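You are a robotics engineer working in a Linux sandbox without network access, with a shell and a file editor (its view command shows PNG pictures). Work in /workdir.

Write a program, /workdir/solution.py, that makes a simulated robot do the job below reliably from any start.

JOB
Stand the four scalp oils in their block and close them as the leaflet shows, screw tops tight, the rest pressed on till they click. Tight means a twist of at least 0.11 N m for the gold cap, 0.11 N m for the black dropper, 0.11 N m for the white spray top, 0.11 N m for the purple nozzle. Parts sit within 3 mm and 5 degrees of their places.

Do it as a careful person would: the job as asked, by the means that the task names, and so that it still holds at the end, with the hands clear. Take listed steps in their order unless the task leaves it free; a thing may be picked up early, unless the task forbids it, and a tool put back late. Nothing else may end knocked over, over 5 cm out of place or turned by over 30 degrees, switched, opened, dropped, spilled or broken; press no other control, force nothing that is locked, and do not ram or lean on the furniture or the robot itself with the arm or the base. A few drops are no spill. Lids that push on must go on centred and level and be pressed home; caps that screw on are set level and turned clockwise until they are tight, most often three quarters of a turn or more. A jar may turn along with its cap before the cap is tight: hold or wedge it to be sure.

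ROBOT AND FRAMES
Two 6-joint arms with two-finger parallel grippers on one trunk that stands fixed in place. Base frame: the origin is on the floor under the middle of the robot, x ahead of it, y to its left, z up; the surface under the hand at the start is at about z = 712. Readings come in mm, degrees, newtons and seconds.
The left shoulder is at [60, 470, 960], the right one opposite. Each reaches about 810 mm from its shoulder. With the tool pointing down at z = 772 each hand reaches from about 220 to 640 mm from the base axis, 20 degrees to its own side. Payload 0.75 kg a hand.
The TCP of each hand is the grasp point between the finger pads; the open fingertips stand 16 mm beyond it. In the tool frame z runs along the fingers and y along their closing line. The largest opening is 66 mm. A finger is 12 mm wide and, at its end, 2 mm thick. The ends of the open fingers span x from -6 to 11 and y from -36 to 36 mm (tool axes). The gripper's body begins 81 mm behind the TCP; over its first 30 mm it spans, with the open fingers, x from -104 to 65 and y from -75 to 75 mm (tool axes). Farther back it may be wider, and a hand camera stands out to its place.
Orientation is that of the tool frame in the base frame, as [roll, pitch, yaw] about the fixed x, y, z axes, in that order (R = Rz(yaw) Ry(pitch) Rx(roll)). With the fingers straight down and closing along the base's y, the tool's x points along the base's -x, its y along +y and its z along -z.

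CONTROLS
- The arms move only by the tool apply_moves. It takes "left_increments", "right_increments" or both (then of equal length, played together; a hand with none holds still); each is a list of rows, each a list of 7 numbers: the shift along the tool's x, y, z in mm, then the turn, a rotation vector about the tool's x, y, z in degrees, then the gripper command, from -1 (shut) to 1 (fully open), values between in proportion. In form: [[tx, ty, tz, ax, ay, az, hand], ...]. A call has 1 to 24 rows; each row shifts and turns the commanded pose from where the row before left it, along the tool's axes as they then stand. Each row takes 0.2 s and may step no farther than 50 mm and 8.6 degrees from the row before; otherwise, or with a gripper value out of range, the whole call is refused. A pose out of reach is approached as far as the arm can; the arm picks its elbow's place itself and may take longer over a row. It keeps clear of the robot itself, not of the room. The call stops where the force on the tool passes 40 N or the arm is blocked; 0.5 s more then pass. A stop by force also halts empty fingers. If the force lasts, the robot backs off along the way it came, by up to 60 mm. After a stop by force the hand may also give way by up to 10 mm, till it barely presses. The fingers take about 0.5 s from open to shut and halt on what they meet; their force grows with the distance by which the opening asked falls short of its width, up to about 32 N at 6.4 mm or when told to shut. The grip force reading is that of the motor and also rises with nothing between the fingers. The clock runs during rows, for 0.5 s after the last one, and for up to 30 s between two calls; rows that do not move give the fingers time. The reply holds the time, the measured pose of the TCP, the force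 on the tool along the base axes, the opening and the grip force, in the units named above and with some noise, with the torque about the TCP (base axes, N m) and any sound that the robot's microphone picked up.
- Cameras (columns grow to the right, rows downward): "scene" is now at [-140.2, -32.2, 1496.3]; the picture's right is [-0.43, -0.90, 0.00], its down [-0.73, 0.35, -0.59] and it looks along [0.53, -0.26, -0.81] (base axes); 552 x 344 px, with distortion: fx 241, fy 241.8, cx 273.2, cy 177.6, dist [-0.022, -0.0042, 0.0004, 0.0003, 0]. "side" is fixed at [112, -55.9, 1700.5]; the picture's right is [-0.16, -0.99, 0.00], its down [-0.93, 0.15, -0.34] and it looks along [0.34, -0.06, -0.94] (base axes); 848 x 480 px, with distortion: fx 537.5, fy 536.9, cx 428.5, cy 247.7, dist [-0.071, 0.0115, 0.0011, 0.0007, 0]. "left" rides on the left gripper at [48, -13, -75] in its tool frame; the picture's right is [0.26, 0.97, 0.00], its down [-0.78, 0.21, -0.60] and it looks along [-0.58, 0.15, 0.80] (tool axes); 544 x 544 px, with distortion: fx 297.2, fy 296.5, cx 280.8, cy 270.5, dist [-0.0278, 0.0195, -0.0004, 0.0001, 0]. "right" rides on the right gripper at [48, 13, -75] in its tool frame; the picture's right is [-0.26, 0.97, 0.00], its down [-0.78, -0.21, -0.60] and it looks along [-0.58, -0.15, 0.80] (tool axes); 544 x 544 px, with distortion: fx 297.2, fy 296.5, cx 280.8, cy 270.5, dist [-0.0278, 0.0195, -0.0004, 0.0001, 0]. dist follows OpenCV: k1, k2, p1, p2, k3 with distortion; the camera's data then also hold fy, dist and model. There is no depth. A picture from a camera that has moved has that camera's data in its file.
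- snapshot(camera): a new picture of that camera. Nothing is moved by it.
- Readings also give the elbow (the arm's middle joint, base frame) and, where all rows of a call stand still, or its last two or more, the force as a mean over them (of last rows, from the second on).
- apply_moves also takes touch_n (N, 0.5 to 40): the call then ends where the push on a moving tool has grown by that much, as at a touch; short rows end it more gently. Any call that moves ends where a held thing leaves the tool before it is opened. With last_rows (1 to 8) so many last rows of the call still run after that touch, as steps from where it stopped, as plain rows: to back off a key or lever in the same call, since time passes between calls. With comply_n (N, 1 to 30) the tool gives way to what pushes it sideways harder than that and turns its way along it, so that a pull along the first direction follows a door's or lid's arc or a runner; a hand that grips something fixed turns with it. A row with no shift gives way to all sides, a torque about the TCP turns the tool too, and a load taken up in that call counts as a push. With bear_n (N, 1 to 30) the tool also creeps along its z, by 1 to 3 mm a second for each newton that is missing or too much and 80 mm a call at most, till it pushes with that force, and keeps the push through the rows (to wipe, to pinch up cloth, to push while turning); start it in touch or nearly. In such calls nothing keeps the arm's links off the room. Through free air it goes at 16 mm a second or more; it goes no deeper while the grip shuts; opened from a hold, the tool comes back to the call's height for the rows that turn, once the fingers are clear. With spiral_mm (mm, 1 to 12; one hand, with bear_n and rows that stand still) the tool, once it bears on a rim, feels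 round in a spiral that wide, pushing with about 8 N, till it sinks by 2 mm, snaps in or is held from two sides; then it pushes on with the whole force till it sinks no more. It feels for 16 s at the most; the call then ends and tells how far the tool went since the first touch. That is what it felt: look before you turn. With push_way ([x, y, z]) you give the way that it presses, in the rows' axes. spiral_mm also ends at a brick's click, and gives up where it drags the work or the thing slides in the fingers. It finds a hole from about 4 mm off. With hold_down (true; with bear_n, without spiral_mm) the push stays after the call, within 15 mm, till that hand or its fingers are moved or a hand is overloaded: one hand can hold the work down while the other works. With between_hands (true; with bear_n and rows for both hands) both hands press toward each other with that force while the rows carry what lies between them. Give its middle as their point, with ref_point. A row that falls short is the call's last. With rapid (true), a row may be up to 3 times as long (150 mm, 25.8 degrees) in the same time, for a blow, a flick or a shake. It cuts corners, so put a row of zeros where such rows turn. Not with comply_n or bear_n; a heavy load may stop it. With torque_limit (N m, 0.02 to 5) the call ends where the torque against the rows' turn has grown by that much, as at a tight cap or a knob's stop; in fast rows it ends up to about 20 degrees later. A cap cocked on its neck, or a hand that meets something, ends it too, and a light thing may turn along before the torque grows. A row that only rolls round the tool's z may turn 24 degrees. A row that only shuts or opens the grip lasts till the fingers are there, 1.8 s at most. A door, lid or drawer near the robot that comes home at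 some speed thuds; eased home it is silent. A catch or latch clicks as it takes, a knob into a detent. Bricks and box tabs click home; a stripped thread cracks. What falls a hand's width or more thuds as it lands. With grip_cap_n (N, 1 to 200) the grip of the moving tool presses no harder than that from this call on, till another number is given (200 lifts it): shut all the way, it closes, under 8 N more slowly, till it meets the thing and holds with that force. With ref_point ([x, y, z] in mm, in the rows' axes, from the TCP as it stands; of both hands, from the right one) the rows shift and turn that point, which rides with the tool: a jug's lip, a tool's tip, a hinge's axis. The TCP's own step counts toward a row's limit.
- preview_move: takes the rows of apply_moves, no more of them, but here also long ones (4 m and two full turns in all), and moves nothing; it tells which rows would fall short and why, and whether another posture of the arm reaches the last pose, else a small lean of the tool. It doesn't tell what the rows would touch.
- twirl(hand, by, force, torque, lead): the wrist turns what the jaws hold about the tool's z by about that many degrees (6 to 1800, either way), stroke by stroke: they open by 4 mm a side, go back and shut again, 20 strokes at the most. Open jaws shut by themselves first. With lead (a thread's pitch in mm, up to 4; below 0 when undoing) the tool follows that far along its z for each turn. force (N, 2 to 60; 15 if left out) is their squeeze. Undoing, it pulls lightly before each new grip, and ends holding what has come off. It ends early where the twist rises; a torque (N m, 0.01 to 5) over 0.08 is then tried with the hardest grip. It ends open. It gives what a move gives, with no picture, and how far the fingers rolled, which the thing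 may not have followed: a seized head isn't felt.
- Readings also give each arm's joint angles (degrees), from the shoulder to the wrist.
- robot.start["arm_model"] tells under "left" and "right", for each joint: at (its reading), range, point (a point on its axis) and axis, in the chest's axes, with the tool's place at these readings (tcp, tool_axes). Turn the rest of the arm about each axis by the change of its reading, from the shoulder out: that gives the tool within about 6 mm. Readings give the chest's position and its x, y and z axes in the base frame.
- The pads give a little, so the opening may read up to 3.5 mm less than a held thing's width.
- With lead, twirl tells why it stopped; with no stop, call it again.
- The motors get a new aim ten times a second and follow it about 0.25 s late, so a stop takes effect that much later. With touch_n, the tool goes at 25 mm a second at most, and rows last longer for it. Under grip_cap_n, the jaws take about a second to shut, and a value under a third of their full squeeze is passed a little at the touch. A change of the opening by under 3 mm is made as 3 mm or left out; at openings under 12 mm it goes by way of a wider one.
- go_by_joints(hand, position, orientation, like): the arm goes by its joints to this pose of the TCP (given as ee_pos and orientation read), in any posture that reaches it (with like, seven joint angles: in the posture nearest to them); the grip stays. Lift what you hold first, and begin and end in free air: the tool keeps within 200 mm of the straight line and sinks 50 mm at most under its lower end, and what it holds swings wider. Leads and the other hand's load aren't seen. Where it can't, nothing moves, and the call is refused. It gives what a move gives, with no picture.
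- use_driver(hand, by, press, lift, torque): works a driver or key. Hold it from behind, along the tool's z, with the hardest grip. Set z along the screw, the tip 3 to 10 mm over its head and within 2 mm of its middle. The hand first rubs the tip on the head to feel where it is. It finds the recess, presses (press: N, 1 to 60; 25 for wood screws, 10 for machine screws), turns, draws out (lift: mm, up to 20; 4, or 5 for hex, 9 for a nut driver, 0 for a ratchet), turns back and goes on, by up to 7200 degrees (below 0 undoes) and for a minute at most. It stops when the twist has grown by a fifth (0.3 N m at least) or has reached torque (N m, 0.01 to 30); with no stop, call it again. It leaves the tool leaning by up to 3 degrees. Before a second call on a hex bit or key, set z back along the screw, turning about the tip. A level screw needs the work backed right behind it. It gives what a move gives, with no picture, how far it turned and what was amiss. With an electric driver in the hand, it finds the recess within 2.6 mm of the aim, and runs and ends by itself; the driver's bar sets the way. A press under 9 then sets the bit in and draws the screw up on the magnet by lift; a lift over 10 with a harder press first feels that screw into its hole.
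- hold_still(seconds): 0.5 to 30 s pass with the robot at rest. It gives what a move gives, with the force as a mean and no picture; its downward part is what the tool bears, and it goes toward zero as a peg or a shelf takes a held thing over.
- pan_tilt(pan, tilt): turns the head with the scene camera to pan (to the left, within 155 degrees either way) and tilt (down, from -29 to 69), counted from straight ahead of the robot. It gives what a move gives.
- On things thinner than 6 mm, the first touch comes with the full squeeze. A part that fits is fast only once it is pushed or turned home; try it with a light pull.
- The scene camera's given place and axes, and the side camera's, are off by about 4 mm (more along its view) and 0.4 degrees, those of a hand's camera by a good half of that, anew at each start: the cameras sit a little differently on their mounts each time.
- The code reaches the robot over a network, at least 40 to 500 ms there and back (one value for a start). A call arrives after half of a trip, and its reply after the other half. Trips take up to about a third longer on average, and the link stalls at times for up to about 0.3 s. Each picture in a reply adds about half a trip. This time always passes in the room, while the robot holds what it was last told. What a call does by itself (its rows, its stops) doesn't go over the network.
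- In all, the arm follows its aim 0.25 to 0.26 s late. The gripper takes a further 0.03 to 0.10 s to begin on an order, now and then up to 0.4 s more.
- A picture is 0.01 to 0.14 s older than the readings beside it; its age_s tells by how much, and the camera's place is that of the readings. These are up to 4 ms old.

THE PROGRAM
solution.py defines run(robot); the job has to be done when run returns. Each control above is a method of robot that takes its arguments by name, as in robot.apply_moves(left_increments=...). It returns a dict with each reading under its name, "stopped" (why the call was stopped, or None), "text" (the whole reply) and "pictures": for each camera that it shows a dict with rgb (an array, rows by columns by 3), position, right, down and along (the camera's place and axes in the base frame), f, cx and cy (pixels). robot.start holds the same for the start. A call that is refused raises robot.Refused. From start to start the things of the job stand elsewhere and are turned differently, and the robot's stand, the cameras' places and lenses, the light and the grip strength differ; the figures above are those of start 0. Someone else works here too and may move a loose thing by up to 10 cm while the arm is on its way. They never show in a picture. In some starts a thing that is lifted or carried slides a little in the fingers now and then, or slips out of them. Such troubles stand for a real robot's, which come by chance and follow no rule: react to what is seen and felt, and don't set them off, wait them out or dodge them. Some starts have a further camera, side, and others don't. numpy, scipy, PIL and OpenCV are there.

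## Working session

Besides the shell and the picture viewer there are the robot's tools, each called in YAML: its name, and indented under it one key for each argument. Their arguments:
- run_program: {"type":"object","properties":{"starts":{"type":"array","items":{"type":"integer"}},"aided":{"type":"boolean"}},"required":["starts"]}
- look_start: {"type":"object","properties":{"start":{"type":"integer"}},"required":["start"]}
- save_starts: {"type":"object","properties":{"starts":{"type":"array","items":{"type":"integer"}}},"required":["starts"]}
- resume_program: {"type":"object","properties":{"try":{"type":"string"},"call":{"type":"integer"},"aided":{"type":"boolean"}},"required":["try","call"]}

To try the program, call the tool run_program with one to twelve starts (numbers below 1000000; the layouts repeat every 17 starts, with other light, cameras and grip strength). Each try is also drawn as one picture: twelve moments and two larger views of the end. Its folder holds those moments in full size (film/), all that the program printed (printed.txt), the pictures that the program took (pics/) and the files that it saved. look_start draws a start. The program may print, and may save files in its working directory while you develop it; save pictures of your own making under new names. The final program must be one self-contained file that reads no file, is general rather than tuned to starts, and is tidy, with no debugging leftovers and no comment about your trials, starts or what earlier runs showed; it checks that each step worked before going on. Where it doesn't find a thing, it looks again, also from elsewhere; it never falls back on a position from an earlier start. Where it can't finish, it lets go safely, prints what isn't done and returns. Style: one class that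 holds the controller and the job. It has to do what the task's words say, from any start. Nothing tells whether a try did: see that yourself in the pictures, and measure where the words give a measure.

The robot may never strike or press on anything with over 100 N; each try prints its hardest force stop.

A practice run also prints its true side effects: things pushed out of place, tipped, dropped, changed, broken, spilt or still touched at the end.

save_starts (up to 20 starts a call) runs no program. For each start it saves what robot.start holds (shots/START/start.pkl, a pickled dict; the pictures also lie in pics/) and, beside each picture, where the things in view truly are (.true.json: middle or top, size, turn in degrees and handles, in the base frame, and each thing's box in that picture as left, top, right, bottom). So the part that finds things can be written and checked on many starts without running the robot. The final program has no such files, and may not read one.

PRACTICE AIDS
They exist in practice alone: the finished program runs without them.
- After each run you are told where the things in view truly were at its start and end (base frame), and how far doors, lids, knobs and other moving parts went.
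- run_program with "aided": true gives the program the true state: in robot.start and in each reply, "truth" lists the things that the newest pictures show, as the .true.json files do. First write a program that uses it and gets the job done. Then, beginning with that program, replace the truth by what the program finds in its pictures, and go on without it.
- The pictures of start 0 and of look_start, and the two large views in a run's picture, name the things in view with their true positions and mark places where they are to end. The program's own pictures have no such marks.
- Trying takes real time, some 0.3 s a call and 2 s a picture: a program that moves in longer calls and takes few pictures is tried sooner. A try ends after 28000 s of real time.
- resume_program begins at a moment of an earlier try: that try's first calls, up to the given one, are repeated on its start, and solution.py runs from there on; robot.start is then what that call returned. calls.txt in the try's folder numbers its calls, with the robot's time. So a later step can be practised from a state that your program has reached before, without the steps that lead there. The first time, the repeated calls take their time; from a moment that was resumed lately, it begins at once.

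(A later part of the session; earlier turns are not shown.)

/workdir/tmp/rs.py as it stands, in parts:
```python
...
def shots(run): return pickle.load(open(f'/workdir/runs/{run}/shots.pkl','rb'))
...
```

```bash
cd /workdir; cat src/o_act.py src/p_close.py
```

```text
    # ------------------------------------------------------------ picking and placing

    def grip(self, hand, gap):
        self.play(hand, [], gap=gap, rest=2)

    def hover(self, grasp):
        """The tool's pose before and after a grasp."""
        return shift(0, 0, 35) @ grasp @ shift(0, 0, -25)

    def refit(self, part, pictures):
        """Measures a resting part afresh; fails if it isn't there in the last picture."""
        known = (part, part.pose, SPREAD[part.state], self.obstacles(part))
        last = fit_part(pictures[-1:], *known, reaches=(7, 3, 2), doubt=0.5)
        if last.support < 0.8:
            last = max(last, fit_part(pictures[-1:], *known, reaches=(14, 7, 3, 2)), key=lambda fit: fit.support)
        if last.sight > 0.4:
            moved = norm(middle_of(part, last.pose) - middle_of(part))
            if last.support < 0.45 or moved > (10 if len(pictures) == 1 else 5):
                self.forget(part)
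                raise self.mishap(pictures[-1].hand, f'the {part.name} is not where it was')
            part.pose = fit_part(pictures, *known, reaches=(5, 3, 2), doubt=0.5, start=last.pose).pose

    def pick(self, part, move):
        hand, way = move.hand, move.hold
        arm, rise = self.arms[hand], self.rise_of(part)
        self.travel(hand, self.solve_joints(hand, self.hover(part.pose @ move.grasp)), gap=OPEN)
        pictures = [self.look(hand)]
        self.refit(part, pictures)
        self.check_around(pictures[0])
        across = (part.pose @ move.grasp)[:3, 1]
        above = unit(UP - across * across[2])  # keeps the part midway between slanted fingers
        for height, pace in ((20, 15), (0, 7)):
            self.slide(hand, shift(above * height) @ part.pose @ move.grasp, pace, gap=way.width + 12)
            self.trim(hand, 0.4)
            pictures.append(self.look(hand))
            self.refit(part, pictures)
        tool = part.pose @ move.grasp
        self.settle(hand, tool)
        self.grip(hand, way.width - part.squeeze)
        gap = self.reply[hand + '_finger_gap']
        if not way.width - min(4.5, part.squeeze - 1.5) < gap < way.width + 2:
            self.forget(part)
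            raise Failed(f'the {part.name} was not gripped')
        pose = in_fingers(inverse(self.tool(hand)) @ part.pose, move.grasp)
        arm.load = Record(part=part, hold=way, pose=pose, taken=pose, upright=part.pose[2, 2] > 0.99, views=[],
                          origin=(part.pose, part.state), spread='held', least_gap=gap - min(2.5, 0.6 * (gap - arm.gap)))
        part.state = 'held'
        self.slide(hand, shift(0, 0, rise) @ tool, pace=10)

    def look_at_load(self, hand):
        """Measures how the part sits in the fingers; gives the picture, with the part masked out."""
        load, picture = self.arms[hand].load, self.look(hand)
        view = Record(**{**vars(picture), 'camera': inverse(picture.tool) @ picture.camera})
        stay = fit_held([view], load, load.taken, load.spread, load.pose)
        if stay.support * load.part.contrast < 0.6:
            down, room = unit(-picture.tool[2, :3] * [1, 0, 1]), load.part.high - load.hold.above
            slides = [shift(down * way) @ PADS @ turn('y', angle * DEG) @ inverse(PADS) @ load.pose
                      for way in (0, 4, 8, 13, 18, 23, -4) if way < room for angle in (0, -12, 12, -26, 26)]
            slid = max((fit_held([view], load, pose, 'slid', pose) for pose in slides), key=lambda fit: fit.support)
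            if slid.support > max(stay.support + 0.2, 0.55):
                load.pose = slid.pose
                self.loosen(load)
        load.views = load.views[-3:] + [view]
        load.pose = fit_held(load.views, load, load.taken, load.spread, load.pose).pose
        mask = np.ones(picture.clear.shape, np.uint8)
        for solid in load.part.pieces:
            fill_hull(mask, project(picture, apply(picture.tool @ load.pose, solid.points)), 0)
        picture.clear = picture.clear * cv2.erode(mask, np.ones((11, 11)))
        return picture

    @staticmethod
    def loosen(load):
        """Notes that the part may have moved in the fingers."""
        load.taken, load.spread, load.views = load.pose, 'slid', []

    def easiest(self, hand, places, rise, extra=0.0):
        """Of the places for the held part, the one that suits the arm best, and its cost."""
        load = self.arms[hand].load
        tools = np.array(places) @ inverse(load.pose)
        costs = self.posture_cost(hand, tools, load.hold.width + 12, self.obstacles(), rise)
        costs += extra + 0.5 * norm(self.solve_joints(hand, tools) - self.arms[hand].goal)
        return costs.argmin(), costs.min()

    def check_reach(self, hand, place):
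        """Fails if the arm cannot put the held part on the place as it now sits in the fingers."""
        load = self.arms[hand].load
        tool = place @ inverse(load.pose)
        room = clearance(apply(tool, gripper_points(load.hold.width)), self.obstacles())
        if room < 0 or joint_room(self.solve_joints(hand, tool)) < -DEG:
            raise Failed(f'the {load.part.name} has slid in the fingers')

    def bring(self, hand, place, rise):
        """Carries the held part to that far above the place."""
        self.travel(hand, self.solve_joints(hand, shift(0, 0, rise) @ place @ inverse(self.arms[hand].load.pose)))

    def poise(self, hand, place, height, tolerance):
        """Holds the part's foot still at that height over the place."""
        load = self.arms[hand].load
        tool = shift(0, 0, height) @ place @ inverse(load.pose)
        self.slide(hand, tool, pace=10, rest=0)
        foot = load.part.low if height > -load.part.low else 0
        self.settle(hand, tool, (load.pose @ [0, 0, foot, 1])[:3], tolerance)

    def height_over(self, hand, place):
        return (self.tool(hand) @ self.arms[hand].load.pose - place)[2, 3]

    def sink(self, hand, place, heights):
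        """Lowers the held part to each height over the place in turn; False where something holds it up."""
        for k, height in enumerate(heights):
            self.slide(hand, shift(0, 0, height) @ place @ inverse(self.arms[hand].load.pose), pace=4, rest=0)
            if self.height_over(hand, place) > height + (2.2 if k else 1.4):
                return False
        return True

    def release(self, hand, state):
        arm = self.arms[hand]
        load, arm.load = arm.load, None
        load.part.pose, load.part.state = self.tool(hand) @ load.pose, state
        self.let_go(hand, load.hold.width + 12)

    def let_go(self, hand, gap):
        """Eases the push, opens the fingers and lifts them away."""
        arm = self.arms[hand]
        arm.goal, arm.way = self.joints(hand), np.zeros(6)
        self.move(hand, [arm.goal], rest=0)
        self.grip(hand, gap)
        self.withdraw(hand)

    def withdraw(self, hand):
        """Lifts the open fingers off a part."""
        tool = self.tool(hand)
        self.slide(hand, shift(0, 0, 20) @ tool, pace=10, rest=0)
        self.slide(hand, self.hover(tool), pace=10)

    def put_down(self, hand, place, state):
        """Sets the held part down on the table or back in the stand."""
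        part = self.arms[hand].load.part
        self.bring(hand, place, 30 - part.low * (state == 'racked'))
        self.look_at_load(hand)
        self.check_reach(hand, place)
        if state == 'racked':
            self.poise(hand, place, 4 - part.low, 0.7)
        self.poise(hand, place, 5, 1.5)
        for height in (1.5, -1, -3.5):
            self.sink(hand, place, [height])
        self.release(hand, state)
        part.pose = place if state == 'racked' else shift((part.pose - place)[:3, 3] * [1, 1, 0]) @ place

    def free_hand(self, hand):
        """Puts what the hand holds on a free spot, or back where it came from."""
        load = self.arms[hand].load
        part, options = load.part, [] if load.origin[1] in ('set', 'askew') else [load.origin]
        self.look_at_load(hand)
        for (x, y, _), state in itertools.product(self.free_spots(self.obstacles()), part.rests):
            if state == 'standing' or not (part.period == 90 and load.upright):
                options += [(pose @ turn('z', spin), state) for pose in resting_poses(part, state, x, y)[::2]
                            for spin in np.arange(0, 360, 90 if part.period == 90 else 30 if state == 'lying' else 360) * DEG]
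        lying = np.array([state == 'lying' for _, state in options])
        best, cost = self.easiest(hand, [pose for pose, _ in options], 50, 4.0 * lying * part.plain)
        if not np.isfinite(cost):
            raise Failed(f'no place was found for the {part.name}')
        self.put_down(hand, *options[best])

    # ------------------------------------------------------------ setting parts on

    def seat_of(self, part):
        """Where the part rests once it is set on."""
        base = self.block if part.seat.on is None else self.parts[part.seat.on].pose
        return base @ shift(0, part.seat.aside, part.seat.rest)

    def measure_seat(self, part, pictures):
        """The part's seat as the pictures show it, measured on each thing under it in turn."""
        if part.seat.on is None:
            below = fit_pocket(pictures, self.block, part.seat.aside, self.obstacles(part)[1:])
            return below @ shift(0, part.seat.aside, part.seat.rest)
        base = self.parts[part.seat.on]
        guess = self.measure_seat(base, pictures) @ shift(0, 0, base.seat.home - base.seat.rest)
        fit = fit_part(pictures, base, guess, SPREAD['set'], self.obstacles(base), reaches=(6, 3, 2), slack=0)
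        return (fit.pose if fit.support > 0.3 else guess) @ shift(0, 0, part.seat.rest)

    def side_views(self, hand, picture, place):
        """Two tool poses beside the present one from which the camera sees the place past the held part."""
        part, moves = self.arms[hand].load.part, np.r_[CIRCLE * 30, CIRCLE * 16]
        rim = place[:3, 3] + UP * (part.seat.gates[0] + part.low) + np.r_[CIRCLE * 12, CIRCLE * 22 - 14 * UP]
        poses = shift(moves) @ picture.tool
        seen = sample(picture.clear, project(picture, rim, shift(moves) @ picture.camera)).mean(1) + 0.1
        free = clearance(apply(poses, self.carried_points(hand)), self.obstacles()) > 6
        worth = seen * free * (joint_room(self.solve_joints(hand, poses)) > 2 * DEG)
        first = (worth * norm(moves) ** 0.3).argmax()
        second = (worth * norm(moves - moves[first]) ** 0.5).argmax()
        return [poses[k] for k in (first, second) if worth[k] > 0]

    def aim_at_seat(self, hand, pictures, place):
        """Looks again at the held part and its seat; gives the place measured afresh, turned as before."""
        part = self.arms[hand].load.part
        pictures.append(self.look_at_load(hand))
        del pictures[3:-2]
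        measured = self.measure_seat(part, pictures)
        yaw = wrap(step_of(measured @ inverse(place))[5], 90 * DEG) if part.period == 90 else 0.0
        place = shift(measured[:3, 3]) @ turn('z', yaw) @ shift(-place[:3, 3]) @ place
        self.check_reach(hand, place)
        return place

    def feel_in(self, hand, place, height):
        """Circles the held part with a light push on an edge; gives the place under it if it drops to the height."""
        load = self.arms[hand].load
        ring = np.r_[CIRCLE, CIRCLE] * np.interp(np.arange(24), (0, 11, 17, 23), (1, 2.2, 2.2, 0))[:, None]
        self.move(hand, self.solve_joints(hand, shift(ring + height * UP) @ place @ inverse(load.pose)), rest=0)
        x, y, z = (self.tool(hand) @ load.pose - place)[:3, 3]
        return shift(x, y, 0) @ place if z < height + 1.5 else None

    def pass_gate(self, hand, pictures, place, gate):
        """Lowers the held part past an edge, after the last one to its rest; where it catches, it tries round about."""
        load = self.arms[hand].load
        heights, last = gate - np.array([2.2, 4.5]), gate == load.part.seat.gates[-1]
        if last:
            heights = np.r_[heights, np.arange(gate - 8, 2, -6)]
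        for k in range(load.part.tries):
            self.poise(hand, place, gate + 4.5, 2)
            place = self.aim_at_seat(hand, pictures, place)
            spot = shift((k > 1) * min(0.4 + k / 5, 2) * vector(np.cos(2.4 * k), np.sin(2.4 * k), 0)) @ place
            self.poise(hand, spot, gate + 2.5, 0.6 if last else 1.5)
            if self.sink(hand, spot, heights):
                return spot
            if last and self.height_over(hand, spot) > gate - 2.5:
                spot = self.feel_in(hand, spot, gate - 3.8)
                if spot is not None and self.sink(hand, spot, heights[1:]):
                    return spot
            self.loosen(load)
        raise self.mishap(hand, f'the {load.part.name} would not go on')

    def insert(self, hand):
        """Sets the held part on its seat, presses it home if it is one that clicks, and lets go.

        A screw cap is never drawn back once it is over the neck: its thread may lift the bottle."""
        part = self.arms[hand].load.part
        gates, places = part.seat.gates, self.seat_of(part) @ turn('z', np.arange(0, 360, max(part.period, 5)) * DEG)
        best, cost = self.easiest(hand, places, part.seat.rise)
        if not cost < 25:
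            raise Failed(f'the {part.name} is held badly for its place')
        self.bring(hand, places[best], part.seat.rise)
        pictures, self.clicked = [self.look_at_load(hand)], False
        for pose in self.side_views(hand, pictures[0], places[best]):
            self.slide(hand, pose)
            pictures.append(self.look_at_load(hand))
        place = self.aim_at_seat(hand, pictures, places[best])
        self.poise(hand, place, part.seat.rise - 4, 3)
        for gate in gates:
            place = self.pass_gate(hand, pictures, place, gate)
        self.sink(hand, place, (0.5, -2))
        self.look_at_load(hand)
        if not part.seat.screws and self.height_over(hand, place) > min(gates[-1] / 2, 4.5):
            raise Failed(f'the {part.name} did not go all the way down')
        self.press(hand, part.seat.forces)
        self.release(hand, 'set')
        part.pose = self.seat_of(part)

    # ------------------------------------------------------------ screwing and pressing

    def plan_strokes(self, part, leans=range(-60, 61, 10)):
        """The hand, the grasp and the angles about the cap's axis for the longest easy stroke."""
        way, obstacles, best = part.holds[0], self.obstacles(part), None
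        angles = np.arange(0, -720, -7.5) * DEG
        for hand, grasp in itertools.product(HANDS, grasps_of(part)):
            if grasp.hold is not way or grasp.past < max(way.pasts) or round(grasp.lean / DEG) not in leans:
                continue
            poses = part.pose @ turn('z', angles) @ grasp.poses[0]
            q = self.solve_joints(hand, poses)
            costs = self.posture_cost(hand, poses, way.width + 10, obstacles, 30)
            costs[1:][np.abs(np.diff(q, axis=0)).max(1) > 25 * DEG] = np.inf
            for count in (5, 7, 9, 13, 17, 23):
                windows = np.lib.stride_tricks.sliding_window_view(costs, count).max(1)
                score = windows.min() + 25 / (count - 1) + 3 * abs(grasp.lean)
                if best is None or score < best.score:
                    first = windows.argmin()
                    best = Record(score=score, hand=hand, hold=way, lean=grasp.lean, grasp=grasp.poses[0],
                                  angles=angles[first:first + count])
        if not np.isfinite(best.score):
            raise Failed(f'no way was found to turn the {part.name}')
        return best

    def seated_height(self, part, pictures):
        """The part's pose on its seat and how far above home it is; fails if it isn't there."""
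        rest = self.measure_seat(part, pictures)
        fits = [fit_part(pictures, part, rest @ shift(0, 0, z), (0.7, 0.7, 4, DEG, DEG, 3 * DEG), self.obstacles(part),
                         reaches=(7, 4, 2)) for z in (0, part.seat.home - part.seat.rest, 7)]
        fit = max(fits, key=lambda fit: fit.support)
        if fit.sight > 0.3 and fit.support < 0.35:
            self.forget(part)
            raise Failed(f'the {part.name} is not on its place')
        return fit.pose, (inverse(rest) @ fit.pose)[2, 3] + part.seat.rest - part.seat.home

    def screw(self, part):
        """Turns the cap clockwise, stroke by stroke, until the twist stops two strokes in a row, and draws it up."""
        move = self.plan_strokes(part)
        hand, width = move.hand, move.hold.width
        poses = part.pose @ turn('z', move.angles) @ move.grasp
        self.travel(hand, self.solve_joints(hand, self.hover(poses[0])), gap=OPEN)
        pose, _ = self.seated_height(part, [self.look(hand)])
        poses = shift((pose - part.pose)[:3, 3]) @ poses
        goals = self.solve_joints(hand, poses)
        self.slide(hand, shift(0, 0, 20) @ poses[0], gap=width + 12, rest=0)
        self.slide(hand, poses[0], pace=7, rest=0)
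        stops, twist, friction = 0, 0.0, None
        for _ in range(int(640 * DEG / np.ptp(move.angles)) + 7):
            self.settle(hand, poses[0], tolerance=1.3, tries=2)
            if stops >= 2 and friction is None:
                friction = self.turn_slowly(hand, goals)
                self.turn_back(hand, goals, width)
            self.grip(hand, width - part.squeeze)
            if self.reply[hand + '_finger_gap'] < width - 4.5:
                self.forget(part)
                raise Failed(f'the {part.name} was not gripped')
            if stops >= 2:
                twist, stops = np.sort(self.turn_slowly(hand, goals) - friction)[-3], 1
            else:
                stopped = self.play(hand, goals[1:], push=3, torque_limit=(0.08, TIGHT + 0.01)[stops], rest=0)
                stops = stops + 1 if stopped and 'torque' in stopped else 0
            self.turn_back(hand, goals, width)
            if twist >= TIGHT:
                break
        self.withdraw(hand)
        if twist < TIGHT:
            raise Failed(f'the {part.name} did not get tight')

    def turn_slowly(self, hand, goals):
        """Turns 30 degrees in small steps and gives the twist after each; on a tight cap the pads slide."""
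        twists = []
        for goal in np.stack([(goals[:4] + goals[1:5]) / 2, goals[1:5]], 1).reshape(-1, 6):
            self.move(hand, [goal], push=3, rest=0)
            twists.append(self.reply[hand + '_torque'][2])
        return np.array(twists)

    def turn_back(self, hand, goals, width):
        """Opens the fingers and goes back to the start of the stroke."""
        self.grip(hand, width + 10)
        back = goals[norm(goals - self.joints(hand)).argmin()::-1]
        self.move(hand, np.r_[back[:-1:2], back[-1:]], rest=0)

    def press(self, hand, forces):
        """Pushes down, harder each time, until there is a click or the fingers slide."""
        arm, tool = self.arms[hand], self.tool(hand)
        q = self.solve_joints(hand, tool)
        for force in forces:
            if self.clicked or norm((tool - self.tool(hand))[:3, 3]) > 5:
                break
            arm.goal, arm.way = q, np.clip((self.solve_joints(hand, shift(0, 0, -1) @ tool) - q) / (0.03 * DEG), -1, 1)
            if self.play(hand, [q], push=force, rest=2):
                break

    def push_home(self, part):
        """Presses the part on its seat with the fingertips until it clicks."""
        gap, top = 0.57 * part.holds[0].width, part.pieces[0].points[:, 2].max()
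        lean, heading = (angles * DEG for angles in grid(range(-60, 61, 10), range(0, 360, 15)))
        corner = np.clip(lean / (20 * DEG), -1, 1) * PAD_HALF
        poses = part.pose @ tool_pose(top * UP, heading, lean) @ shift(-PAD_X - corner, 0, -TIP)
        costs = np.array([self.posture_cost(hand, poses, gap, self.obstacles(part), 30) + 3 * abs(lean) for hand in HANDS])
        h, k = np.unravel_index(costs.argmin(), costs.shape)
        hand = HANDS[h]
        if not np.isfinite(costs[h, k]):
            raise Failed(f'no way was found to press the {part.name}')
        self.travel(hand, self.solve_joints(hand, self.hover(poses[k])), gap=OPEN)
        pose, height = self.seated_height(part, [self.look(hand)])
        if height > 4.5:
            raise Failed(f'the {part.name} is not level on its place')
        tool = shift((pose - part.pose)[:3, 3]) @ poses[k]
        self.slide(hand, shift(0, 0, 15) @ tool, gap=gap, rest=3)
        self.slide(hand, shift(0, 0, 5) @ tool, pace=5, rest=0)
        self.settle(hand, shift(0, 0, 5) @ tool, (0, 0, TIP), 0.7)
        self.slide(hand, shift(0, 0, -2) @ tool, pace=4)
        self.press(hand, part.seat.forces)
        self.let_go(hand, part.holds[0].width + 12)
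        if not self.clicked:
            raise Failed(f'the {part.name} did not click')

    # ------------------------------------------------------------ the job

    def inspect(self, part):
        """Looks at the part on its seat from two sides; fails unless it is home."""
        middle = middle_of(part, self.seat_of(part)) + UP * (20 if part.seat.on is None else 0)
        _, height = self.seated_height(part, list(self.looks(middle, 170, ((-0.7, 0.4, 0.7), (-0.7, -0.4, 0.7)), part)))
        if not -4.5 < height < 2.5:
            raise Failed(f'the {part.name} is {height:.1f} mm off its height')

    def transfer(self, part, later=None):
        """Takes the part to its seat, or to a place on the table from which that goes better."""
        move = self.plan(part, self.goal_of(part), part.seat.rise, later)
        self.pick(part, move)
        if move.state == 'set':
            self.insert(move.hand)
        else:
            self.put_down(move.hand, move.place, move.state)

    def goal_of(self, part):
        """Where the part will be set on, once all under it is home."""
        base = self.parts.get(part.seat.on)
        below = self.block if base is None else self.goal_of(base) @ shift(0, 0, base.seat.home - base.seat.rest)
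        return below @ shift(0, part.seat.aside, part.seat.rest)

    def home_of(self, part):
        return self.goal_of(part) @ shift(0, 0, part.seat.home - part.seat.rest)

    def fetch_early(self, part):
        """Moves the part to an open place if the filled block would stand in the way of taking it."""
        parts = list(self.parts.values())
        earlier = parts[:[other is part for other in parts].index(True)]
        later = self.obstacles(part, *earlier) + [thing for other in earlier for thing in solids(other, self.home_of(other))]
        now = self.reach_cost(part, self.obstacles(part))
        if part.state != 'racked' and self.reach_cost(part, later) > max(now + 1, 3):
            self.transfer(part, later)

    def mount(self, part):
        """Does the leaflet's step for the part and checks it."""
        for _ in range(4):
            if part.state != 'set':
                self.transfer(part)
        if part.state != 'set':
            raise Failed(f'the {part.name} did not get to its place')
        if part.seat.screws:
            self.screw(part)
        if part.seat.forces and not self.clicked:
            self.push_home(part)
        self.inspect(part)
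        part.pose, part.done = self.home_of(part), True

    def make_safe(self):
        """Brings the working hand out from among the things, and empties it."""
        hand = self.active
        if hand is None:
            return
        arm = self.arms[hand]
        if arm.load is None:
            self.grip(hand, min(max(arm.gap, self.reply[hand + '_finger_gap'] + 8), OPEN))
        arm.goal = self.joints(hand)
        rise = 50 - (arm.load.part.low if arm.load else 0)
        path = self.line_path(hand, shift(0, 0, rise) @ self.tool(hand), 10)
        if joint_room(path).min() < -2 * DEG:
            path = self.joint_path(hand, arm.goal, self.raised(hand, arm.goal, rise), 12)
        self.play(hand, path)
        if arm.load is not None:
            part = arm.load.part
            self.free_hand(hand)
            if part.plain:
                self.forget(part)

    def prepare(self):
        """Learns the arms that are not known yet and finds whatever is missing."""
        unknown = [hand for hand in HANDS if self.arms[hand].table is None]
        for step, hand in itertools.product((self.park, self.learn_arm), unknown):
            step(hand)
        self.find_missing()

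    def persist(self, step, part):
        """Does a step; after a failure it frees the hand, finds what is missing and tries again."""
        for attempt in range(8):
            try:
                if attempt:
                    self.make_safe()
                self.prepare()
                return step(part)
            except (Failed, self.robot.Refused) as trouble:
                print(f'{self.reply["time_s"]:.0f} s: {trouble}')
        raise GivenUp('a step failed too often')

    def clear_hands(self):
        """Empties the working hand and takes it away."""
        for step in (self.make_safe, lambda: self.active and self.park(self.active)):
            try:
                step()
            except (Failed, self.robot.Refused) as trouble:
                print('While clearing the hands:', trouble)

    def work(self):
        try:
            for step, part in itertools.product((self.fetch_early, self.mount), self.parts.values()):
                self.persist(step, part)
        except GivenUp as trouble:
            print('Stopped:', trouble)
        finally:
            self.clear_hands()
        left = [part.name for part in self.parts.values() if not part.done]
        print('Not done: ' + ', '.join(left) if left else 'All four oils stand closed in their block.')


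def run(robot):
    OilSet(robot).work()
```

```bash
cd /workdir; sed -n 1,75p src/n_plan.py | tail -40; ls runs | tail -12; ls runs/053_start176 | head; cat tmp/rs.py
```

```text
                poses = np.array(places)[:, None, None] @ np.array([grasps[k].poses for k in kinds])
                slant = np.abs(poses[..., 2, 1])
                level = slant < 0.55
                cost = np.where(level, ramp(slant, 0.22), np.inf)
                cost[level] += self.posture_cost(hand, poses[level], way.width + 12, obstacles, rise)
                costs[:, h][:, kinds, :cost.shape[2]] = cost
        return costs.min(-1), costs.argmin(-1)

    def free_spots(self, obstacles, count=10):
        """Open places on the table around the block, spread out."""
        spots = self.bare + 20 * UP
        room = clearance(spots[:, None] + vector(*grid((-30, 30), (-30, 30)), 0), obstacles[1:])
        spots, chosen = spots[room >= min(45, np.percentile(room, 85))], []
        while len(chosen) < min(count, len(spots)):
            apart = norm(spots[:, None] - chosen).min(1) if chosen else -norm(spots - [330, 0, TABLE])
            chosen.append(spots[apart.argmax()])
        return np.array(chosen)

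    def plan(self, part, goal, rise, later=None):
        """The first transfer on the cheapest way to the goal, by way of the table if need be.

        With later, the obstacles of a later time, it is the transfer to make now so that the rest can wait."""
        grasps, now = grasps_of(part), self.obstacles(part)
        places, states = [part.pose, goal], [part.state, 'set']
        costs, copies = map(np.concatenate, zip(self.grasp_costs(part, grasps, [part.pose], self.rise_of(part), now),
                                                self.grasp_costs(part, grasps, [goal], rise, later or now)))
        extra = np.array([grasp.cost for grasp in grasps]) + 4.0
        if later or (costs[0] + costs[1] + extra).min() > 9:
            obstacles = now + (later or [])[1:]
            for x, y, _ in self.free_spots(obstacles):
                yaws = np.arange(0, part.period, 30) * DEG if 'standing' in part.rests else []
                places += [standing_pose(part, x, y, yaw) for yaw in yaws]
                states += ['standing'] * len(yaws)
                yaws = np.arange(0, 360, 24) * DEG if part.pose[2, 2] < 0.5 else []
                places += [lying_pose(part, x, y, yaw) for yaw in yaws]
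                states += ['lying'] * len(yaws)
            if len(places) > 2:
                wanted = (costs < costs.min((1, 2), keepdims=True) + 3).any(0)
                more = self.grasp_costs(part, grasps, places[2:], 50, obstacles, wanted)
                costs, copies = np.concatenate([costs, more[0]]), np.concatenate([copies, more[1]])
052_start170
052_start171
052_start172
052_start173
052_start174
052_start175
053_start176
053_start177
053_start178
053_start179
053_start180
053_start181
calls.txt
film
film.png
log.txt
pics
printed.txt
shots.pkl
solution.py
state_1057.pkl
state_1176.pkl
"""offline: state and pictures of an aided try"""
import sys; sys.path.insert(0,'/workdir/dev')
from watch import *
st0=pickle.load(open('/workdir/shots/0/start.pkl','rb'))
def state(run,n):
    fs=sorted(glob.glob(f'/workdir/runs/{run}/state_*.pkl'),key=lambda f:int(f.split('_')[-1][:-4]))
    f=[f for f in fs if int(f.split('_')[-1][:-4])<=n][-1]
    s=OilSet(Record(start=st0)); s.__dict__.update(pickle.load(open(f,'rb'))); new={**make_parts(),'stand':make_stand()}
    for k,p in {**s.parts,'stand':s.stand}.items(): p.__dict__.update({a:b for a,b in new[k].__dict__.items() if a not in('pose','state','done','last')})
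    if len(s.clutter): s.fixtures['clutter']=cloud(s.clutter)
    return s
def shots(run): return pickle.load(open(f'/workdir/runs/{run}/shots.pkl','rb'))
def pic(s):
    p=make_picture({**s['raw'],'rgb':cv2.imdecode(s['raw']['rgb'],1)},s['reply'],s['hand'],s['error']); p.shares=colour_shares(p,s['table']); p.n=s['n']; return p
def survey_pics(S,n0,n1):
    A=[s for s in S if n0<=s['n']<=n1]; return [pic(s) for s in [a for a in A if a['stage']=='survey'][::3]+[a for a in A if a['stage']!='survey'][:3]]
def world(S):
    b=[s['seen']['marble bottle block'] for s in S if 'marble bottle block' in s['seen']][0]; return S[-1]['block']@inverse(shift(*b['centre'][:2],746))
def truth(S,k,n): return [s['seen'][KEY[k]] for s in S if s['n']<=n and KEY[k] in s['seen']][-1]
```

```bash
cd /workdir; cat src/a_geometry.py src/b_gripper.py
```

```text
"""Stands four scalp oils in their block and closes them as the leaflet shows.

Each arm first learns its own errors from hand-camera views of the block. The workplace is then mapped and every
part is found by its colour and outline. In the leaflet's order each part is gripped, turned upright by way of the
table if need be, measured in the fingers, set on, screwed tight or pressed till it clicks, and inspected.
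After a failed step the hand is freed, whatever is missing is looked for again and the step is repeated.

Lengths are in mm and angles in radians; a pose is a 4 x 4 matrix in the base frame.
"""
import itertools
from types import SimpleNamespace as Record

import cv2
import numpy as np
from scipy import ndimage
from scipy.spatial.transform import Rotation

DEG = np.pi / 180
UP = np.array([0.0, 0.0, 1.0])
TABLE = 712.0


# ---------------------------------------------------------------- geometry

def unit(v):
    return v / np.maximum(np.linalg.norm(v, axis=-1, keepdims=True), 1e-9)


def norm(v):
    return np.linalg.norm(v, axis=-1)


def vector(*parts):
    return np.stack(np.broadcast_arrays(*parts), -1).astype(float)


def shift(x, y=None, z=None):
    """Translations, from vectors or from their three parts."""
    p = np.asarray(x, float) if y is None else vector(x, y, z)
    pose = np.tile(np.eye(4), p.shape[:-1] + (1, 1))
    pose[..., :3, 3] = p
    return pose


def turn(axis, angle):
    """Rotations about the axis 'x', 'y' or 'z'."""
    i, j = {'x': (1, 2), 'y': (2, 0), 'z': (0, 1)}[axis]
    pose = np.tile(np.eye(4), np.shape(angle) + (1, 1))
    pose[..., i, i] = pose[..., j, j] = np.cos(angle)
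    pose[..., j, i] = np.sin(angle)
    pose[..., i, j] = -np.sin(angle)
    return pose


def pose_of(step):
    """The pose for a shift followed by a rotation vector, six numbers in all."""
    pose = shift(step[:3])
    pose[:3, :3] = cv2.Rodrigues(np.array(step[3:], float))[0]
    return pose


def step_of(pose):
    return np.r_[pose[:3, 3], Rotation.from_matrix(pose[:3, :3]).as_rotvec()]


def inverse(pose):
    return np.linalg.inv(pose)


def apply(pose, points):
    return points @ np.swapaxes(pose[..., :3, :3], -1, -2) + pose[..., None, :3, 3]


def angle_between(a, b):
    return np.arccos(np.clip((unit(a) * unit(b)).sum(-1), -1, 1))


def wrap(angle, period=2 * np.pi):
    return (angle + period / 2) % period - period / 2


CIRCLE = vector(np.cos(np.arange(12) * 30 * DEG), np.sin(np.arange(12) * 30 * DEG), 0)


def grid(*axes):
    """All combinations of the given values, one flat array for each axis."""
    return [a.ravel() for a in np.meshgrid(*axes, indexing='ij')]


def between(start, end, count):
    """Poses on the straight way from start (left out) to end."""
    spin = step_of(inverse(start) @ end) * [0, 0, 0, 1, 1, 1]
    return np.array([shift((end - start)[:3, 3] * k) @ start @ pose_of(spin * k)
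                     for k in np.arange(1, count + 1) / count])


def tool_pose(point, heading, lean=0.0, roll=0.0):
    """Fingers down, their tips swung out along the heading by lean, the hand camera at the back."""
    return shift(point) @ turn('z', heading) @ turn('y', np.pi - lean) @ turn('z', roll)


# ---------------------------------------------------------------- the arms

HANDS = ('left', 'right')
SIDE = {'left': 1, 'right': -1}
SHOULDER = {hand: np.array([60, 470 * SIDE[hand], 960.0]) for hand in HANDS}
JOINT_SIGN = {'left': np.array([-1, 1, 1, -1, 1, -1]), 'right': np.ones(6)}
UPPER_ARM, ELBOW_OFFSET, FOREARM, HAND_LENGTH = 305.85, 11.227 * DEG, 300.0, 199.75
JOINT_LOW = np.array([-150, -100, 24, -165, 12, -172]) * DEG
JOINT_HIGH = np.array([150, 66, 168, 165, 123, 172]) * DEG
JOINT_RESERVE = 2.8 * DEG
JOINT_GIVE = np.array([0.15, 0.154, 0.144, 0.7, 0.3, 0.7]) * DEG  # per N m
JOINT_FRICTION = np.array([0.15, 0.19, 0.17, 0.11, 0.21, 0.14]) * DEG
GEAR_LOSS = np.array([0.3, 0.58, 0.55, 0.0, 0.2, 0.0])  # friction that grows with the load
CAMERA_MOUNT = {hand: shift(47.7, -12.6 * SIDE[hand], -75.3) @ turn('z', (90 - 14.83 * SIDE[hand]) * DEG)
                @ turn('x', -36.65 * DEG) for hand in HANDS}

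# How far an arm may differ from its readings: joint zeros, the arm's foot, the camera's seat.
ERROR_SPREAD = np.r_[[4 * DEG] * 6, [6] * 3, [1 * DEG] * 3, [4] * 3, [0.25 * DEG] * 3]


def joint_frames(q):
    """The frames of the six joints and of the tool, seen from the shoulder."""
    links = (turn('z', q[..., 0]),
             turn('y', q[..., 1] + ELBOW_OFFSET),
             shift(0, 0, UPPER_ARM) @ turn('y', q[..., 2] - ELBOW_OFFSET - np.pi / 2),
             turn('x', q[..., 3]),
             shift(FOREARM, 0, 0) @ turn('y', q[..., 4]),
             turn('x', q[..., 5]),
             shift(HAND_LENGTH, 0, 0) @ turn('y', np.pi / 2))
    return list(itertools.accumulate(links, np.matmul))


def arm_foot(hand, error):
    return shift(SHOULDER[hand]) @ pose_of(error[6:12])


def tool_at(hand, q, error=np.zeros(18)):
    return arm_foot(hand, error) @ joint_frames(q + error[:6])[-1]


def joints_for(hand, pose, error=np.zeros(18)):
    """The joint readings that put the tool at the pose; the elbow is straight where it is too far."""
    pose = inverse(arm_foot(hand, error)) @ pose
    x, y, z = np.moveaxis(pose[..., :3, 3] - pose[..., :3, 2] * HAND_LENGTH, -1, 0)
    waist = np.arctan2(y, x)
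    cosine = (x * x + y * y + z * z - UPPER_ARM ** 2 - FOREARM ** 2) / (2 * UPPER_ARM * FOREARM)
    bend = np.arccos(np.clip(cosine, -1, 1))
    pitch = np.arctan2(np.hypot(x, y), z) - np.arctan2(FOREARM * np.sin(bend), UPPER_ARM + FOREARM * np.cos(bend))
    m = turn('y', np.pi / 2 - pitch - bend) @ turn('z', -waist) @ pose @ turn('y', -np.pi / 2)
    return vector(waist, pitch - ELBOW_OFFSET, bend + ELBOW_OFFSET, np.arctan2(m[..., 1, 0], -m[..., 2, 0]),
                  np.arccos(np.clip(m[..., 0, 0], -1, 1)), np.arctan2(m[..., 0, 1], m[..., 0, 2])) - error[:6]


def joint_room(q):
    """How far the joints are from the nearest limit; below zero they are beyond it."""
    return np.minimum(q - JOINT_LOW, JOINT_HIGH - q).min(-1)


def jacobian(q):
    """The tool's shift and turn for each joint's turn, a column for each joint."""
    frames = joint_frames(q)
    axes = np.array([frame[:3, k] for frame, k in zip(frames, (2, 1, 1, 0, 1, 0))])
    arms = np.array([(frames[-1] - frame)[:3, 3] for frame in frames[:6]])
    return np.c_[np.cross(axes, arms), axes].T


def gravity_torques(q):
    frames = joint_frames(q)
    weights = ((1, 7.8, (0, 0, 214)), (2, 3.1, (105, 0, 0)), (3, 4.0, (251, 0, 0)),
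               (4, 1.1, (47, 0, 0)), (5, 5.9, (100, 0, 10)))
    torques = np.zeros(6)
    for link, weight, centre in weights:
        centre = apply(frames[link], np.array([centre]))[0]
        for j, k in enumerate((2, 1, 1, 0, 1, 0)[:link + 1]):
            torques[j] += np.cross(centre - frames[j][:3, 3], -UP) @ frames[j][:3, k] * weight / 1000
    return torques


def heading_to(hand, point):
    away = np.asarray(point) - SHOULDER[hand]
    return np.arctan2(away[..., 1], away[..., 0])


# ---------------------------------------------------------------- the gripper and what it may hit

OPEN = 66.0


def box_points(xs, ys, zs, pitch=22):
    """Points on the faces of a box."""
    axes = [np.linspace(low, high, int(np.ceil((high - low) / pitch)) + 1) for low, high in (xs, ys, zs)]
    points = vector(*grid(*axes))
    return points[((points == points.min(0)) | (points == points.max(0))).any(1)]


GRIPPER_BODY = np.concatenate([box_points((-25, 25), (-76, 76), (-97, -73), 26),
                               box_points((38, 65), (-26, 26), (-92, -69), 27),
                               box_points((-112, -60), (-23, 23), (-140, -93), 27),
                               box_points((-27, 27), (-27, 27), (-230, -130), 54)])


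def gripper_points(gap):
    """Points on the outside of the gripper, in the tool frame."""
    z = np.array([16, 8, 0, -8, -18, -30, -42, -55, -70])
    levels = (-70, -55, -14, 0, 16)
    back, front, thick = (np.interp(z, levels, v) for v in
                          ((-28, -28, -11, -6, -1.4), (31, 31, 16, 12, 8.4), (30, 27, 14, 8, 1.5)))
    fingers = [vector(x, side * (gap / 2 + y), z) for side in (-1, 1)
               for x, y in ((back, 0), (front, 0), (back / 2 + 1, thick), (front / 2 + 1, thick))]
    return np.concatenate(fingers + [GRIPPER_BODY])


def box(pose, size, radius=0.0):
    """An obstacle around the pose's origin; radius rounds its edges along z."""
    return Record(into=inverse(pose), centre=pose[:3, 3], half=np.asarray(size, float) / 2, radius=radius, field=None)


def cloud(points, cell=8.0):
    """An obstacle made of measured points, as a table of distances; stray points are left out."""
    corner, shape = np.array([100.0, -900.0, TABLE]), (120, 200, 45)
    counts, _ = np.histogramdd((points - corner) / cell, shape, [(0, n) for n in shape])
    filled = (counts > 0) & (ndimage.uniform_filter(counts, 3) * 27 > 7.5)
    filled[-1, 0, 0] = True
    return Record(corner=corner, cell=cell, field=np.float32(ndimage.distance_transform_edt(~filled) * cell - cell))


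def clearance(points, obstacles, limit=50.0):
    """The least distance of each set of points from the obstacles, up to the limit."""
    flat = points.reshape(-1, 3)
    least, (x, y, z) = np.full(len(flat), limit), flat.T.copy()
    for thing in obstacles:
        if thing.field is not None:
            cells = np.clip(((flat - thing.corner) / thing.cell).astype(int), 0, np.subtract(thing.field.shape, 1))
            least = np.minimum(least, thing.field[tuple(cells.T)])
            continue
        reach = np.abs(thing.into[:3, :3].T) @ thing.half + limit
        near = np.flatnonzero(z < thing.centre[2] + reach[2])
        near = near[(np.abs(x[near] - thing.centre[0]) < reach[0]) & (np.abs(y[near] - thing.centre[1]) < reach[1])]
        if len(near):
            beyond = np.abs(apply(thing.into, flat[near])) - thing.half + [thing.radius, thing.radius, 0]
            aside = norm(np.maximum(beyond[:, :2], 0)) + np.minimum(beyond[:, :2].max(1), 0) - thing.radius
            beyond = vector(aside, beyond[:, 2])
            least[near] = np.minimum(least[near], norm(np.maximum(beyond, 0)) + np.minimum(beyond.max(1), 0))
    return least.reshape(points.shape[:-1]).min(-1)


def view_poses(hand, target, distances, leans, rolls=range(-180, 180, 30), headings=(0,), above=16):
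    """Tool poses from which the hand camera sees the target, that many degrees above its axis."""
    distance, lean, roll, heading = grid(distances, leans, rolls, headings)
    poses = tool_pose(target, heading_to(hand, target) + heading * DEG, lean * DEG, roll * DEG)
    sight = CAMERA_MOUNT[hand] @ turn('x', above * DEG) @ shift(0, 0, distance)
    return poses @ shift(-sight[:, :3, 3])
```

```bash
cd /workdir; sed -n 880,912p runs/053_start176/calls.txt | cut -c1-260; cat runs/053_start176/printed.txt | tail -30 | cut -c1-220; grep -n "" runs/053_start176/log.txt | wc -l
```

```text
880 1696.8 s apply_moves
881 1697.3 s snapshot
882 1703.2 s apply_moves
883 1703.6 s snapshot
884 1708.6 s apply_moves
885 1709.0 s snapshot
886 1717.5 s apply_moves
887 1719.7 s apply_moves
888 1720.2 s snapshot
889 1722.3 s apply_moves
890 1722.8 s snapshot
891 1725.0 s apply_moves
892 1725.4 s snapshot
893 1727.0 s apply_moves
894 1728.2 s apply_moves
895 1729.5 s apply_moves
896 1730.7 s apply_moves
897 1731.8 s apply_moves
898 1733.2 s apply_moves
899 1735.4 s apply_moves
900 1740.8 s apply_moves
901 1741.9 s go_by_joints
902 1744.3 s apply_moves
903 1744.8 s snapshot
904 1750.5 s apply_moves
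905 1750.9 s snapshot
906 1752.9 s apply_moves
907 1754.1 s apply_moves
908 1755.3 s apply_moves
909 1756.5 s apply_moves
910 1757.7 s apply_moves
911 1758.9 s apply_moves
912 1760.1 s apply_moves
1554 s: the clear spray cover left the fingers
1741 s: the right arm was stopped in row 22 (right hand): the force on the tool passed its limit at 40 N (the readings are from after the stop); the commanded pose is now the measured one
2280 s: the red tip cap left the fingers
2409 s: no way was found to move the red tip cap
2534 s: no way was found to move the red tip cap
2662 s: no way was found to move the red tip cap
2785 s: no way was found to move the red tip cap
2909 s: no way was found to move the red tip cap
3033 s: no way was found to move the red tip cap
3154 s: no way was found to move the red tip cap
Stopped: a step failed too often
Not done: red tip cap
calls 1669 pics 513 sim 3164.3 real 1738 cpu 280
561
```

```bash
cd /workdir; cat tmp/aided.py; cat dev/watch.py | head -120
```

```text
import sys; sys.path.insert(0,'/workdir/dev')
from watch import *
def run(robot): Watch(robot).go()
"""logging subclass for practice runs"""
from probe import *
import copy,traceback,functools
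KEY={v:k for k,v in NAMES.items()}; KEY['stand']='dropper stand'
class Tap:
    def __init__(s,robot,owner): s.r=robot; s.o=owner; s.start=robot.start; s.Refused=robot.Refused; s.n=0
    def __getattr__(s,name):
        def call(**kw):
            s.n+=1; r=getattr(s.r,name)(**kw)
            for t in r.get('truth') or []: s.o.tr[t['name']]=t
            if name=='snapshot': s.o.seen={t['name']:t for t in r.get('truth') or []}
            h=[l for l in r['text'].split('\n') if l.startswith('heard')]
            if h or r.get('stopped'): s.o.say('  !',name,h or '',(r.get('stopped') or '')[:90])
            return r
        return call
class Watch(OilSet):
    def __init__(s,robot):
        s.tr={}; s.seen={}; s.out=open('log.txt','w'); s.shots=[]; s.stage=''; super().__init__(Tap(robot,s))
    peak=0
    def say(s,*a):
        import resource; m=resource.getrusage(resource.RUSAGE_SELF).ru_maxrss/1024
        print('%d/%.0f'%(s.robot.n,s.reply['time_s']),*a,*(['RSS %.0f'%m] if m>s.peak+20 else []),file=s.out,flush=True)
        if m>s.peak+20: s.peak=m
    def key(s,p): return 'stand' if p is s.stand else [k for k,q in s.parts.items() if q is p][0]
    def W(s): return s.block@inverse(shift(*s.tr['marble bottle block']['centre'][:2],746))
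    def off(s,p,pose):
        t=s.seen.get(KEY[s.key(p)])
        if not t: return ''
        d=(inverse(s.W())@pose@[0,0,(p.low+p.high)/2,1])[:3]-t['centre']
        a=''
        if t['tilt']>30 and p is not s.stand: a='dyaw %.0f'%(wrap(np.arctan2(pose[1,2],pose[0,2])-(t['yaw']-90)*DEG)/DEG)
        return 'err %s tilt %.0f/%.0f %s'%(d.round(1),np.arccos(pose[2,2].clip(-1,1))/DEG,t['tilt'],a)
    def snapshot(s,hand):
        raw=s.robot.snapshot(camera=hand)['pictures'][hand]; a=s.arms[hand]
        s.shots.append(dict(n=s.robot.n,stage=s.stage,hand=hand,raw={**raw,'rgb':cv2.imencode('.png',raw['rgb'])[1]},reply={k:v for k,v in s.reply.items() if k.startswith((hand,'time'))},error=a.error.copy(),table=a.table,block=s.block,seen=s.seen,
            parts={s.key(p):(p.pose,p.state) for p in (s.stand,*s.parts.values())},load=a.load and (s.key(a.load.part),a.load.pose,a.load.taken)))
        p=make_picture(raw,s.reply,hand,a.error); p.n=s.robot.n; return p
    def state(s,name):
        d={k:v for k,v in s.__dict__.items() if k not in('robot','reply','out','shots','peak')}
        d['arms']={h:Record(**{**a.__dict__,'views':[],'fingers':[]}) for h,a in s.arms.items()}; d['fixtures']={k:v for k,v in s.fixtures.items() if k!='clutter'}
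        pickle.dump(d,open(f'state_{s.robot.n}.pkl','wb')); s.say('== state',name)
    def restore(s,path):
        s.__dict__.update(pickle.load(open(path,'rb'))); new={**make_parts(),'stand':make_stand()}
        for p in (s.stand,*s.parts.values()): p.__dict__.update({a:b for a,b in new[s.key(p)].__dict__.items() if a not in('pose','state','done','last')})
        s.robot.n=int(path.split('_')[-1][:-4])
        if len(s.clutter): s.fixtures['clutter']=cloud(s.clutter)
        s.restored=True
    restored=False
    def survey(s): s.stage='survey'; s.state('survey'); r=super().survey(); s.say('clutter',len(s.clutter),'bare',len(s.bare)); return r
    def sightings(s,p,pics,*g):
        F=super().sightings(p,pics,*g); s.say('  sight',s.key(p),len(pics),' | '.join('%s %s %.2f %.1f'%(f.state[:3],middle_of(p,f.pose)[:2].round(),f.support,f.sight) for f in F[:3])); return F
    def locate(s,p,pics):
        s.stage='locate '+s.key(p); r=super().locate(p,pics); s.say('located',s.key(p),p.state,r and s.off(p,p.pose)); return r
    def plan(s,p,*a):
        t=time.time(); m=super().plan(p,*a); s.say('plan',s.key(p),m.hand,'lean',round(m.lean/DEG),'w',m.hold.width,m.state,m.place[:3,3].round(),'cost %.1f %.1fs'%(m.cost,time.time()-t)); return m
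    def pick(s,p,m): s.stage='pick '+s.key(p); super().pick(p,m); s.say('picked gap',s.reply[m.hand+'_finger_gap'],s.reply[m.hand+'_grip_force'])
    def refit(s,p,pics):
        f=fit_part(pics[-1:],p,p.pose,SPREAD[p.state],s.obstacles(p),reaches=(7,3,2),doubt=.5); s.say('  refit s%.2f v%.2f'%(f.support,f.sight),(middle_of(p,f.pose)-middle_of(p)).round(1),s.off(p,f.pose)); super().refit(p,pics)
    def look_at_load(s,h):
        pic=super().look_at_load(h); l=s.arms[h].load; f=fit_part(l.views[-1:],l.part,l.pose,SPREAD['held'],[],PADS,(2,),.5); pads=PADS; l.first=getattr(l,'first',l.taken)
        s.say('  load s%.2f'%f.support,(step_of(inverse(pads)@l.pose@inverse(l.first)@pads)/[1,1,1,DEG,DEG,DEG]).round(1)[[0,2,4]],'spin %.1f'%(step_of(inverse(l.first)@l.pose)[5]/DEG) if l.hold.spins else '',s.off(l.part,pic.tool@l.pose)); return pic
    def measure_seat(s,p,pics):
        T=super().measure_seat(p,pics)
        if not p.done: s.say('  seat',s.key(p),(T-s.goal_of(p))[:3,3].round(1))
        return T
    def insert(s,h): s.stage='set '+s.key(s.arms[h].load.part); super().insert(h); s.say('inserted',s.stage[4:])
    def turn_slowly(s,h,g): r=super().turn_slowly(h,g); s.say('  tighten',r.tolist(),s.reply[h+'_grip_force']); return r
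    def trim(s,h,k):
        d=(tool_at(h,s.joints(h))-tool_at(h,s.arms[h].goal))[:3,3]
        if norm(d)>3.5: s.say('    off',h,k,d.round(1),(s.arms[h].goal/DEG).round())
        super().trim(h,k)
    def sink(s,h,place,hs):
        s.trace=[]; s.place=place; r=super().sink(h,place,hs); s.say('    sink',r,' '.join('%.1f:%s'%(z,d.round(1)) for z,d in zip(hs,s.trace))); s.trace=None; return r
    def feel_in(s,h,place,z):
        a=(s.tool(h)@s.arms[h].load.pose-place)[:3,3]; r=super().feel_in(h,place,z); s.say('    feel',r is not None,'%.1f'%z,a.round(1),(s.tool(h)@s.arms[h].load.pose-place)[:3,3].round(1)); return r
    trace=None
    def slide(s,h,*a,**k):
        super().slide(h,*a,**k)
        if s.trace is not None and s.arms[h].load: s.trace.append((s.tool(h)@s.arms[h].load.pose-s.place)[:3,3])
    def loosen(s,l): s.say('  loosen'); super().loosen(l)
    def push_home(s,p): s.stage='push '+s.key(p); s.say('push_home'); super().push_home(p)
    def put_down(s,h,*a): s.stage='put'; super().put_down(h,*a)
    def press(s,h,F):
        z=s.tool(h)[:3,3]; super().press(h,F)
        if F: s.say('press',s.clicked,(s.tool(h)[:3,3]-z).round(1),s.reply[h+'_ft_force'])
    def plan_strokes(s,p):
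        s.stage='screw '+s.key(p); m=super().plan_strokes(p); s.say('strokes',m.hand,'lean',round(m.lean/DEG),'span',round(np.ptp(m.angles)/DEG),'score %.1f'%m.score); return m
    def play(s,h,goals,**kw):
        T=s.tool(h); r=super().play(h,goals,**kw)
        if kw.get('push',0)>3: s.say('    push',kw['push'],(s.tool(h)-T)[:3,3].round(1),s.reply[h+'_ft_force'])
        if 'torque_limit' in kw: s.say('  stroke %.0f'%(step_of(s.tool(h)@inverse(T))[5]/DEG),'gap',s.reply[h+'_finger_gap'],s.reply[h+'_torque'])
        return r
    def seated_height(s,p,pics):
        T,z=super().seated_height(p,pics); s.say('seated',s.key(p),'%.1f'%z,s.off(p,T)); return T,z
    def inspect(s,p): s.stage='inspect '+s.key(p); super().inspect(p)
    def fetch_early(s,p):
        if p is s.parts['brown']: s.state('fetch')
        if not p.done: super().fetch_early(p)
    def mount(s,p):
        if not p.done: s.state(s.key(p)); super().mount(p)
    def make_safe(s): s.say('MAKE SAFE',traceback.format_exc(-1).strip().split('\n')[-1]); s.stage='safe'; super().make_safe()
    def persist(s,step,*a,**k):
        def wrapped(*a):
            try: return step(*a)
            except Exception as e: s.say('FAILED',repr(e)[:200],[f.name for f in traceback.extract_tb(e.__traceback__)][1:]); raise
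        return super().persist(wrapped,*a,**k)
    def go(s):
        t=time.time(); c=time.process_time()
        try: s.work()
        finally: pickle.dump(s.shots,open('shots.pkl','wb')); print('calls',s.robot.n,'pics',len(s.shots),'sim',s.reply['time_s'],'real %.0f cpu %.0f'%(time.time()-t,time.process_time()-c))
class Dropper(Watch):
    """practice only: lets chosen parts fall on the way, to try the recovery"""
    def __init__(s,robot,keys,count):
        super().__init__(robot); s.rng=np.random.default_rng(int(abs(robot.start['left_ee_pos'][0]*977+robot.start['right_ee_pos'][1]*131+robot.start['head pan, tilt'][0]*7919 if 'head pan, tilt' in robot.start else time.time()*1000))%2**31)
        s.todrop=list(s.rng.choice(keys,count,replace=False)); s.say('to drop',s.todrop)
    def bring(s,h,place,rise):
        arm=s.arms[h]; load=arm.load; k=s.key(load.part)
        if k in s.todrop and s.stage!='safe':
            s.todrop.remove(k); g=s.route(h,s.solve_joints(h,shift(0,0,rise)@place@inverse(load.pose)))
            P=tool_at(h,g,arm.error); B=apply(inverse(s.block),P[:,:3,3]); ok=[i for i in range(1,min(len(g)-3,15)) if abs(B[i+2,0])>70 or abs(B[i+2,1])>170]
```

```bash
cd /workdir; grep -n -E "^(88[0-9]|89[0-9]|90[0-9]|91[0-9]|92[0-9])/" runs/053_start176/log.txt | cut -c1-230; cat > tmp/x1.py <<'E'
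exec(open('/workdir/tmp/rs.py').read())
S=shots('053_start176')
for s in S:
    if 886<=s['n']<=912:
        h=s['hand']; print(s['n'],s['stage'],h,s['reply'][h+'_joint angles'],s['reply'][h+'_ee_pos'],s['reply'][h+'_elbow'],s['load'] and s['load'][0])
E
python3 tmp/x1.py
```

```text
355:881/1697   sight cover 2 sta [ 317. -174.] 1.25 2.0 | sta [ 317. -174.] 1.25 2.0 | lyi [ 318. -174.] 0.64 2.0
356:885/1709 located cover standing err [-0.9  0.9 -0.3] tilt 180/180 dyaw -123
357:885/1709 == state cover
358:885/1709 plan cover right lean -130 w 24 lying [ 304. -315.  724.] cost 10.8 2.1s
359:887/1720     off right 0.7 [0.2 3.  2.6] [ 69.  47.  86. -35.  83. 143.]
360:888/1720   refit s0.97 v1.00 [ 0.  -1.9 -0.6] err [-0.9 -1.  -0.9] tilt 180/180 dyaw -102
361:890/1722   refit s1.15 v1.00 [0.3 1.8 1. ] err [-0.7  0.8  0.2] tilt 180/180 dyaw -77
362:892/1725   refit s1.17 v1.00 [-0.4  0.7  0.8] err [-1.1  1.2  0.8] tilt 180/180 dyaw -85
363:899/1735 picked gap 23.2 17.2
364:900/1735   ! apply_moves  stopped in row 22 (right hand): the force on the tool passed its limit at 40 N (the readin
365:900/1741 FAILED Failed('the right arm was stopped in row 22 (right hand): the force on the tool passed its limit at 40 N (the readings are from after the stop); the commanded pose is now the measured one') ['mount', 'mount', '
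366:900/1741 MAKE SAFE NoneType: None
367:903/1744   load s1.35 [-0.7 -0.2  1. ]  err [-1.6  1.   0.4] tilt 88/89 dyaw 179
368:905/1750   load s1.33 [-0.6 -0.3  0.9]  err [-1.5  2.1  0.4] tilt 180/179 dyaw 160
369:910/1758     sink True 1.5:[-0.7 -0.2  2. ]
370:911/1759     sink False -1.0:[-0.7 -0.4  0.5]
371:912/1760     sink False -3.5:[-0.4 -0.2  0.4]
372:916/1766 == state survey
888 pick cover right [69.0, 46.8, 0.0, 86.1, -34.6, 83.4, 143.2] [303.3, -151.1, 782.7] [152.9, -228.0, 1121.9] None
890 pick cover right [66.9, 49.8, 0.0, 89.1, -36.2, 78.3, 145.1] [312.7, -173.3, 747.8] [164.9, -223.8, 1108.1] None
892 pick cover right [66.8, 52.8, 0.0, 87.6, -36.4, 77.2, 146.1] [313.1, -172.2, 728.6] [168.0, -217.0, 1093.8] None
903 safe right [5.8, 7.1, 0.0, 138.0, 58.6, 49.7, 42.1] [322.0, -312.6, 852.9] [155.9, -459.9, 1250.1] cover
905 put right [67.1, 49.3, 0.0, 88.3, -36.9, 80.1, 144.5] [314.9, -169.8, 757.8] [163.1, -224.8, 1111.1] cover
```

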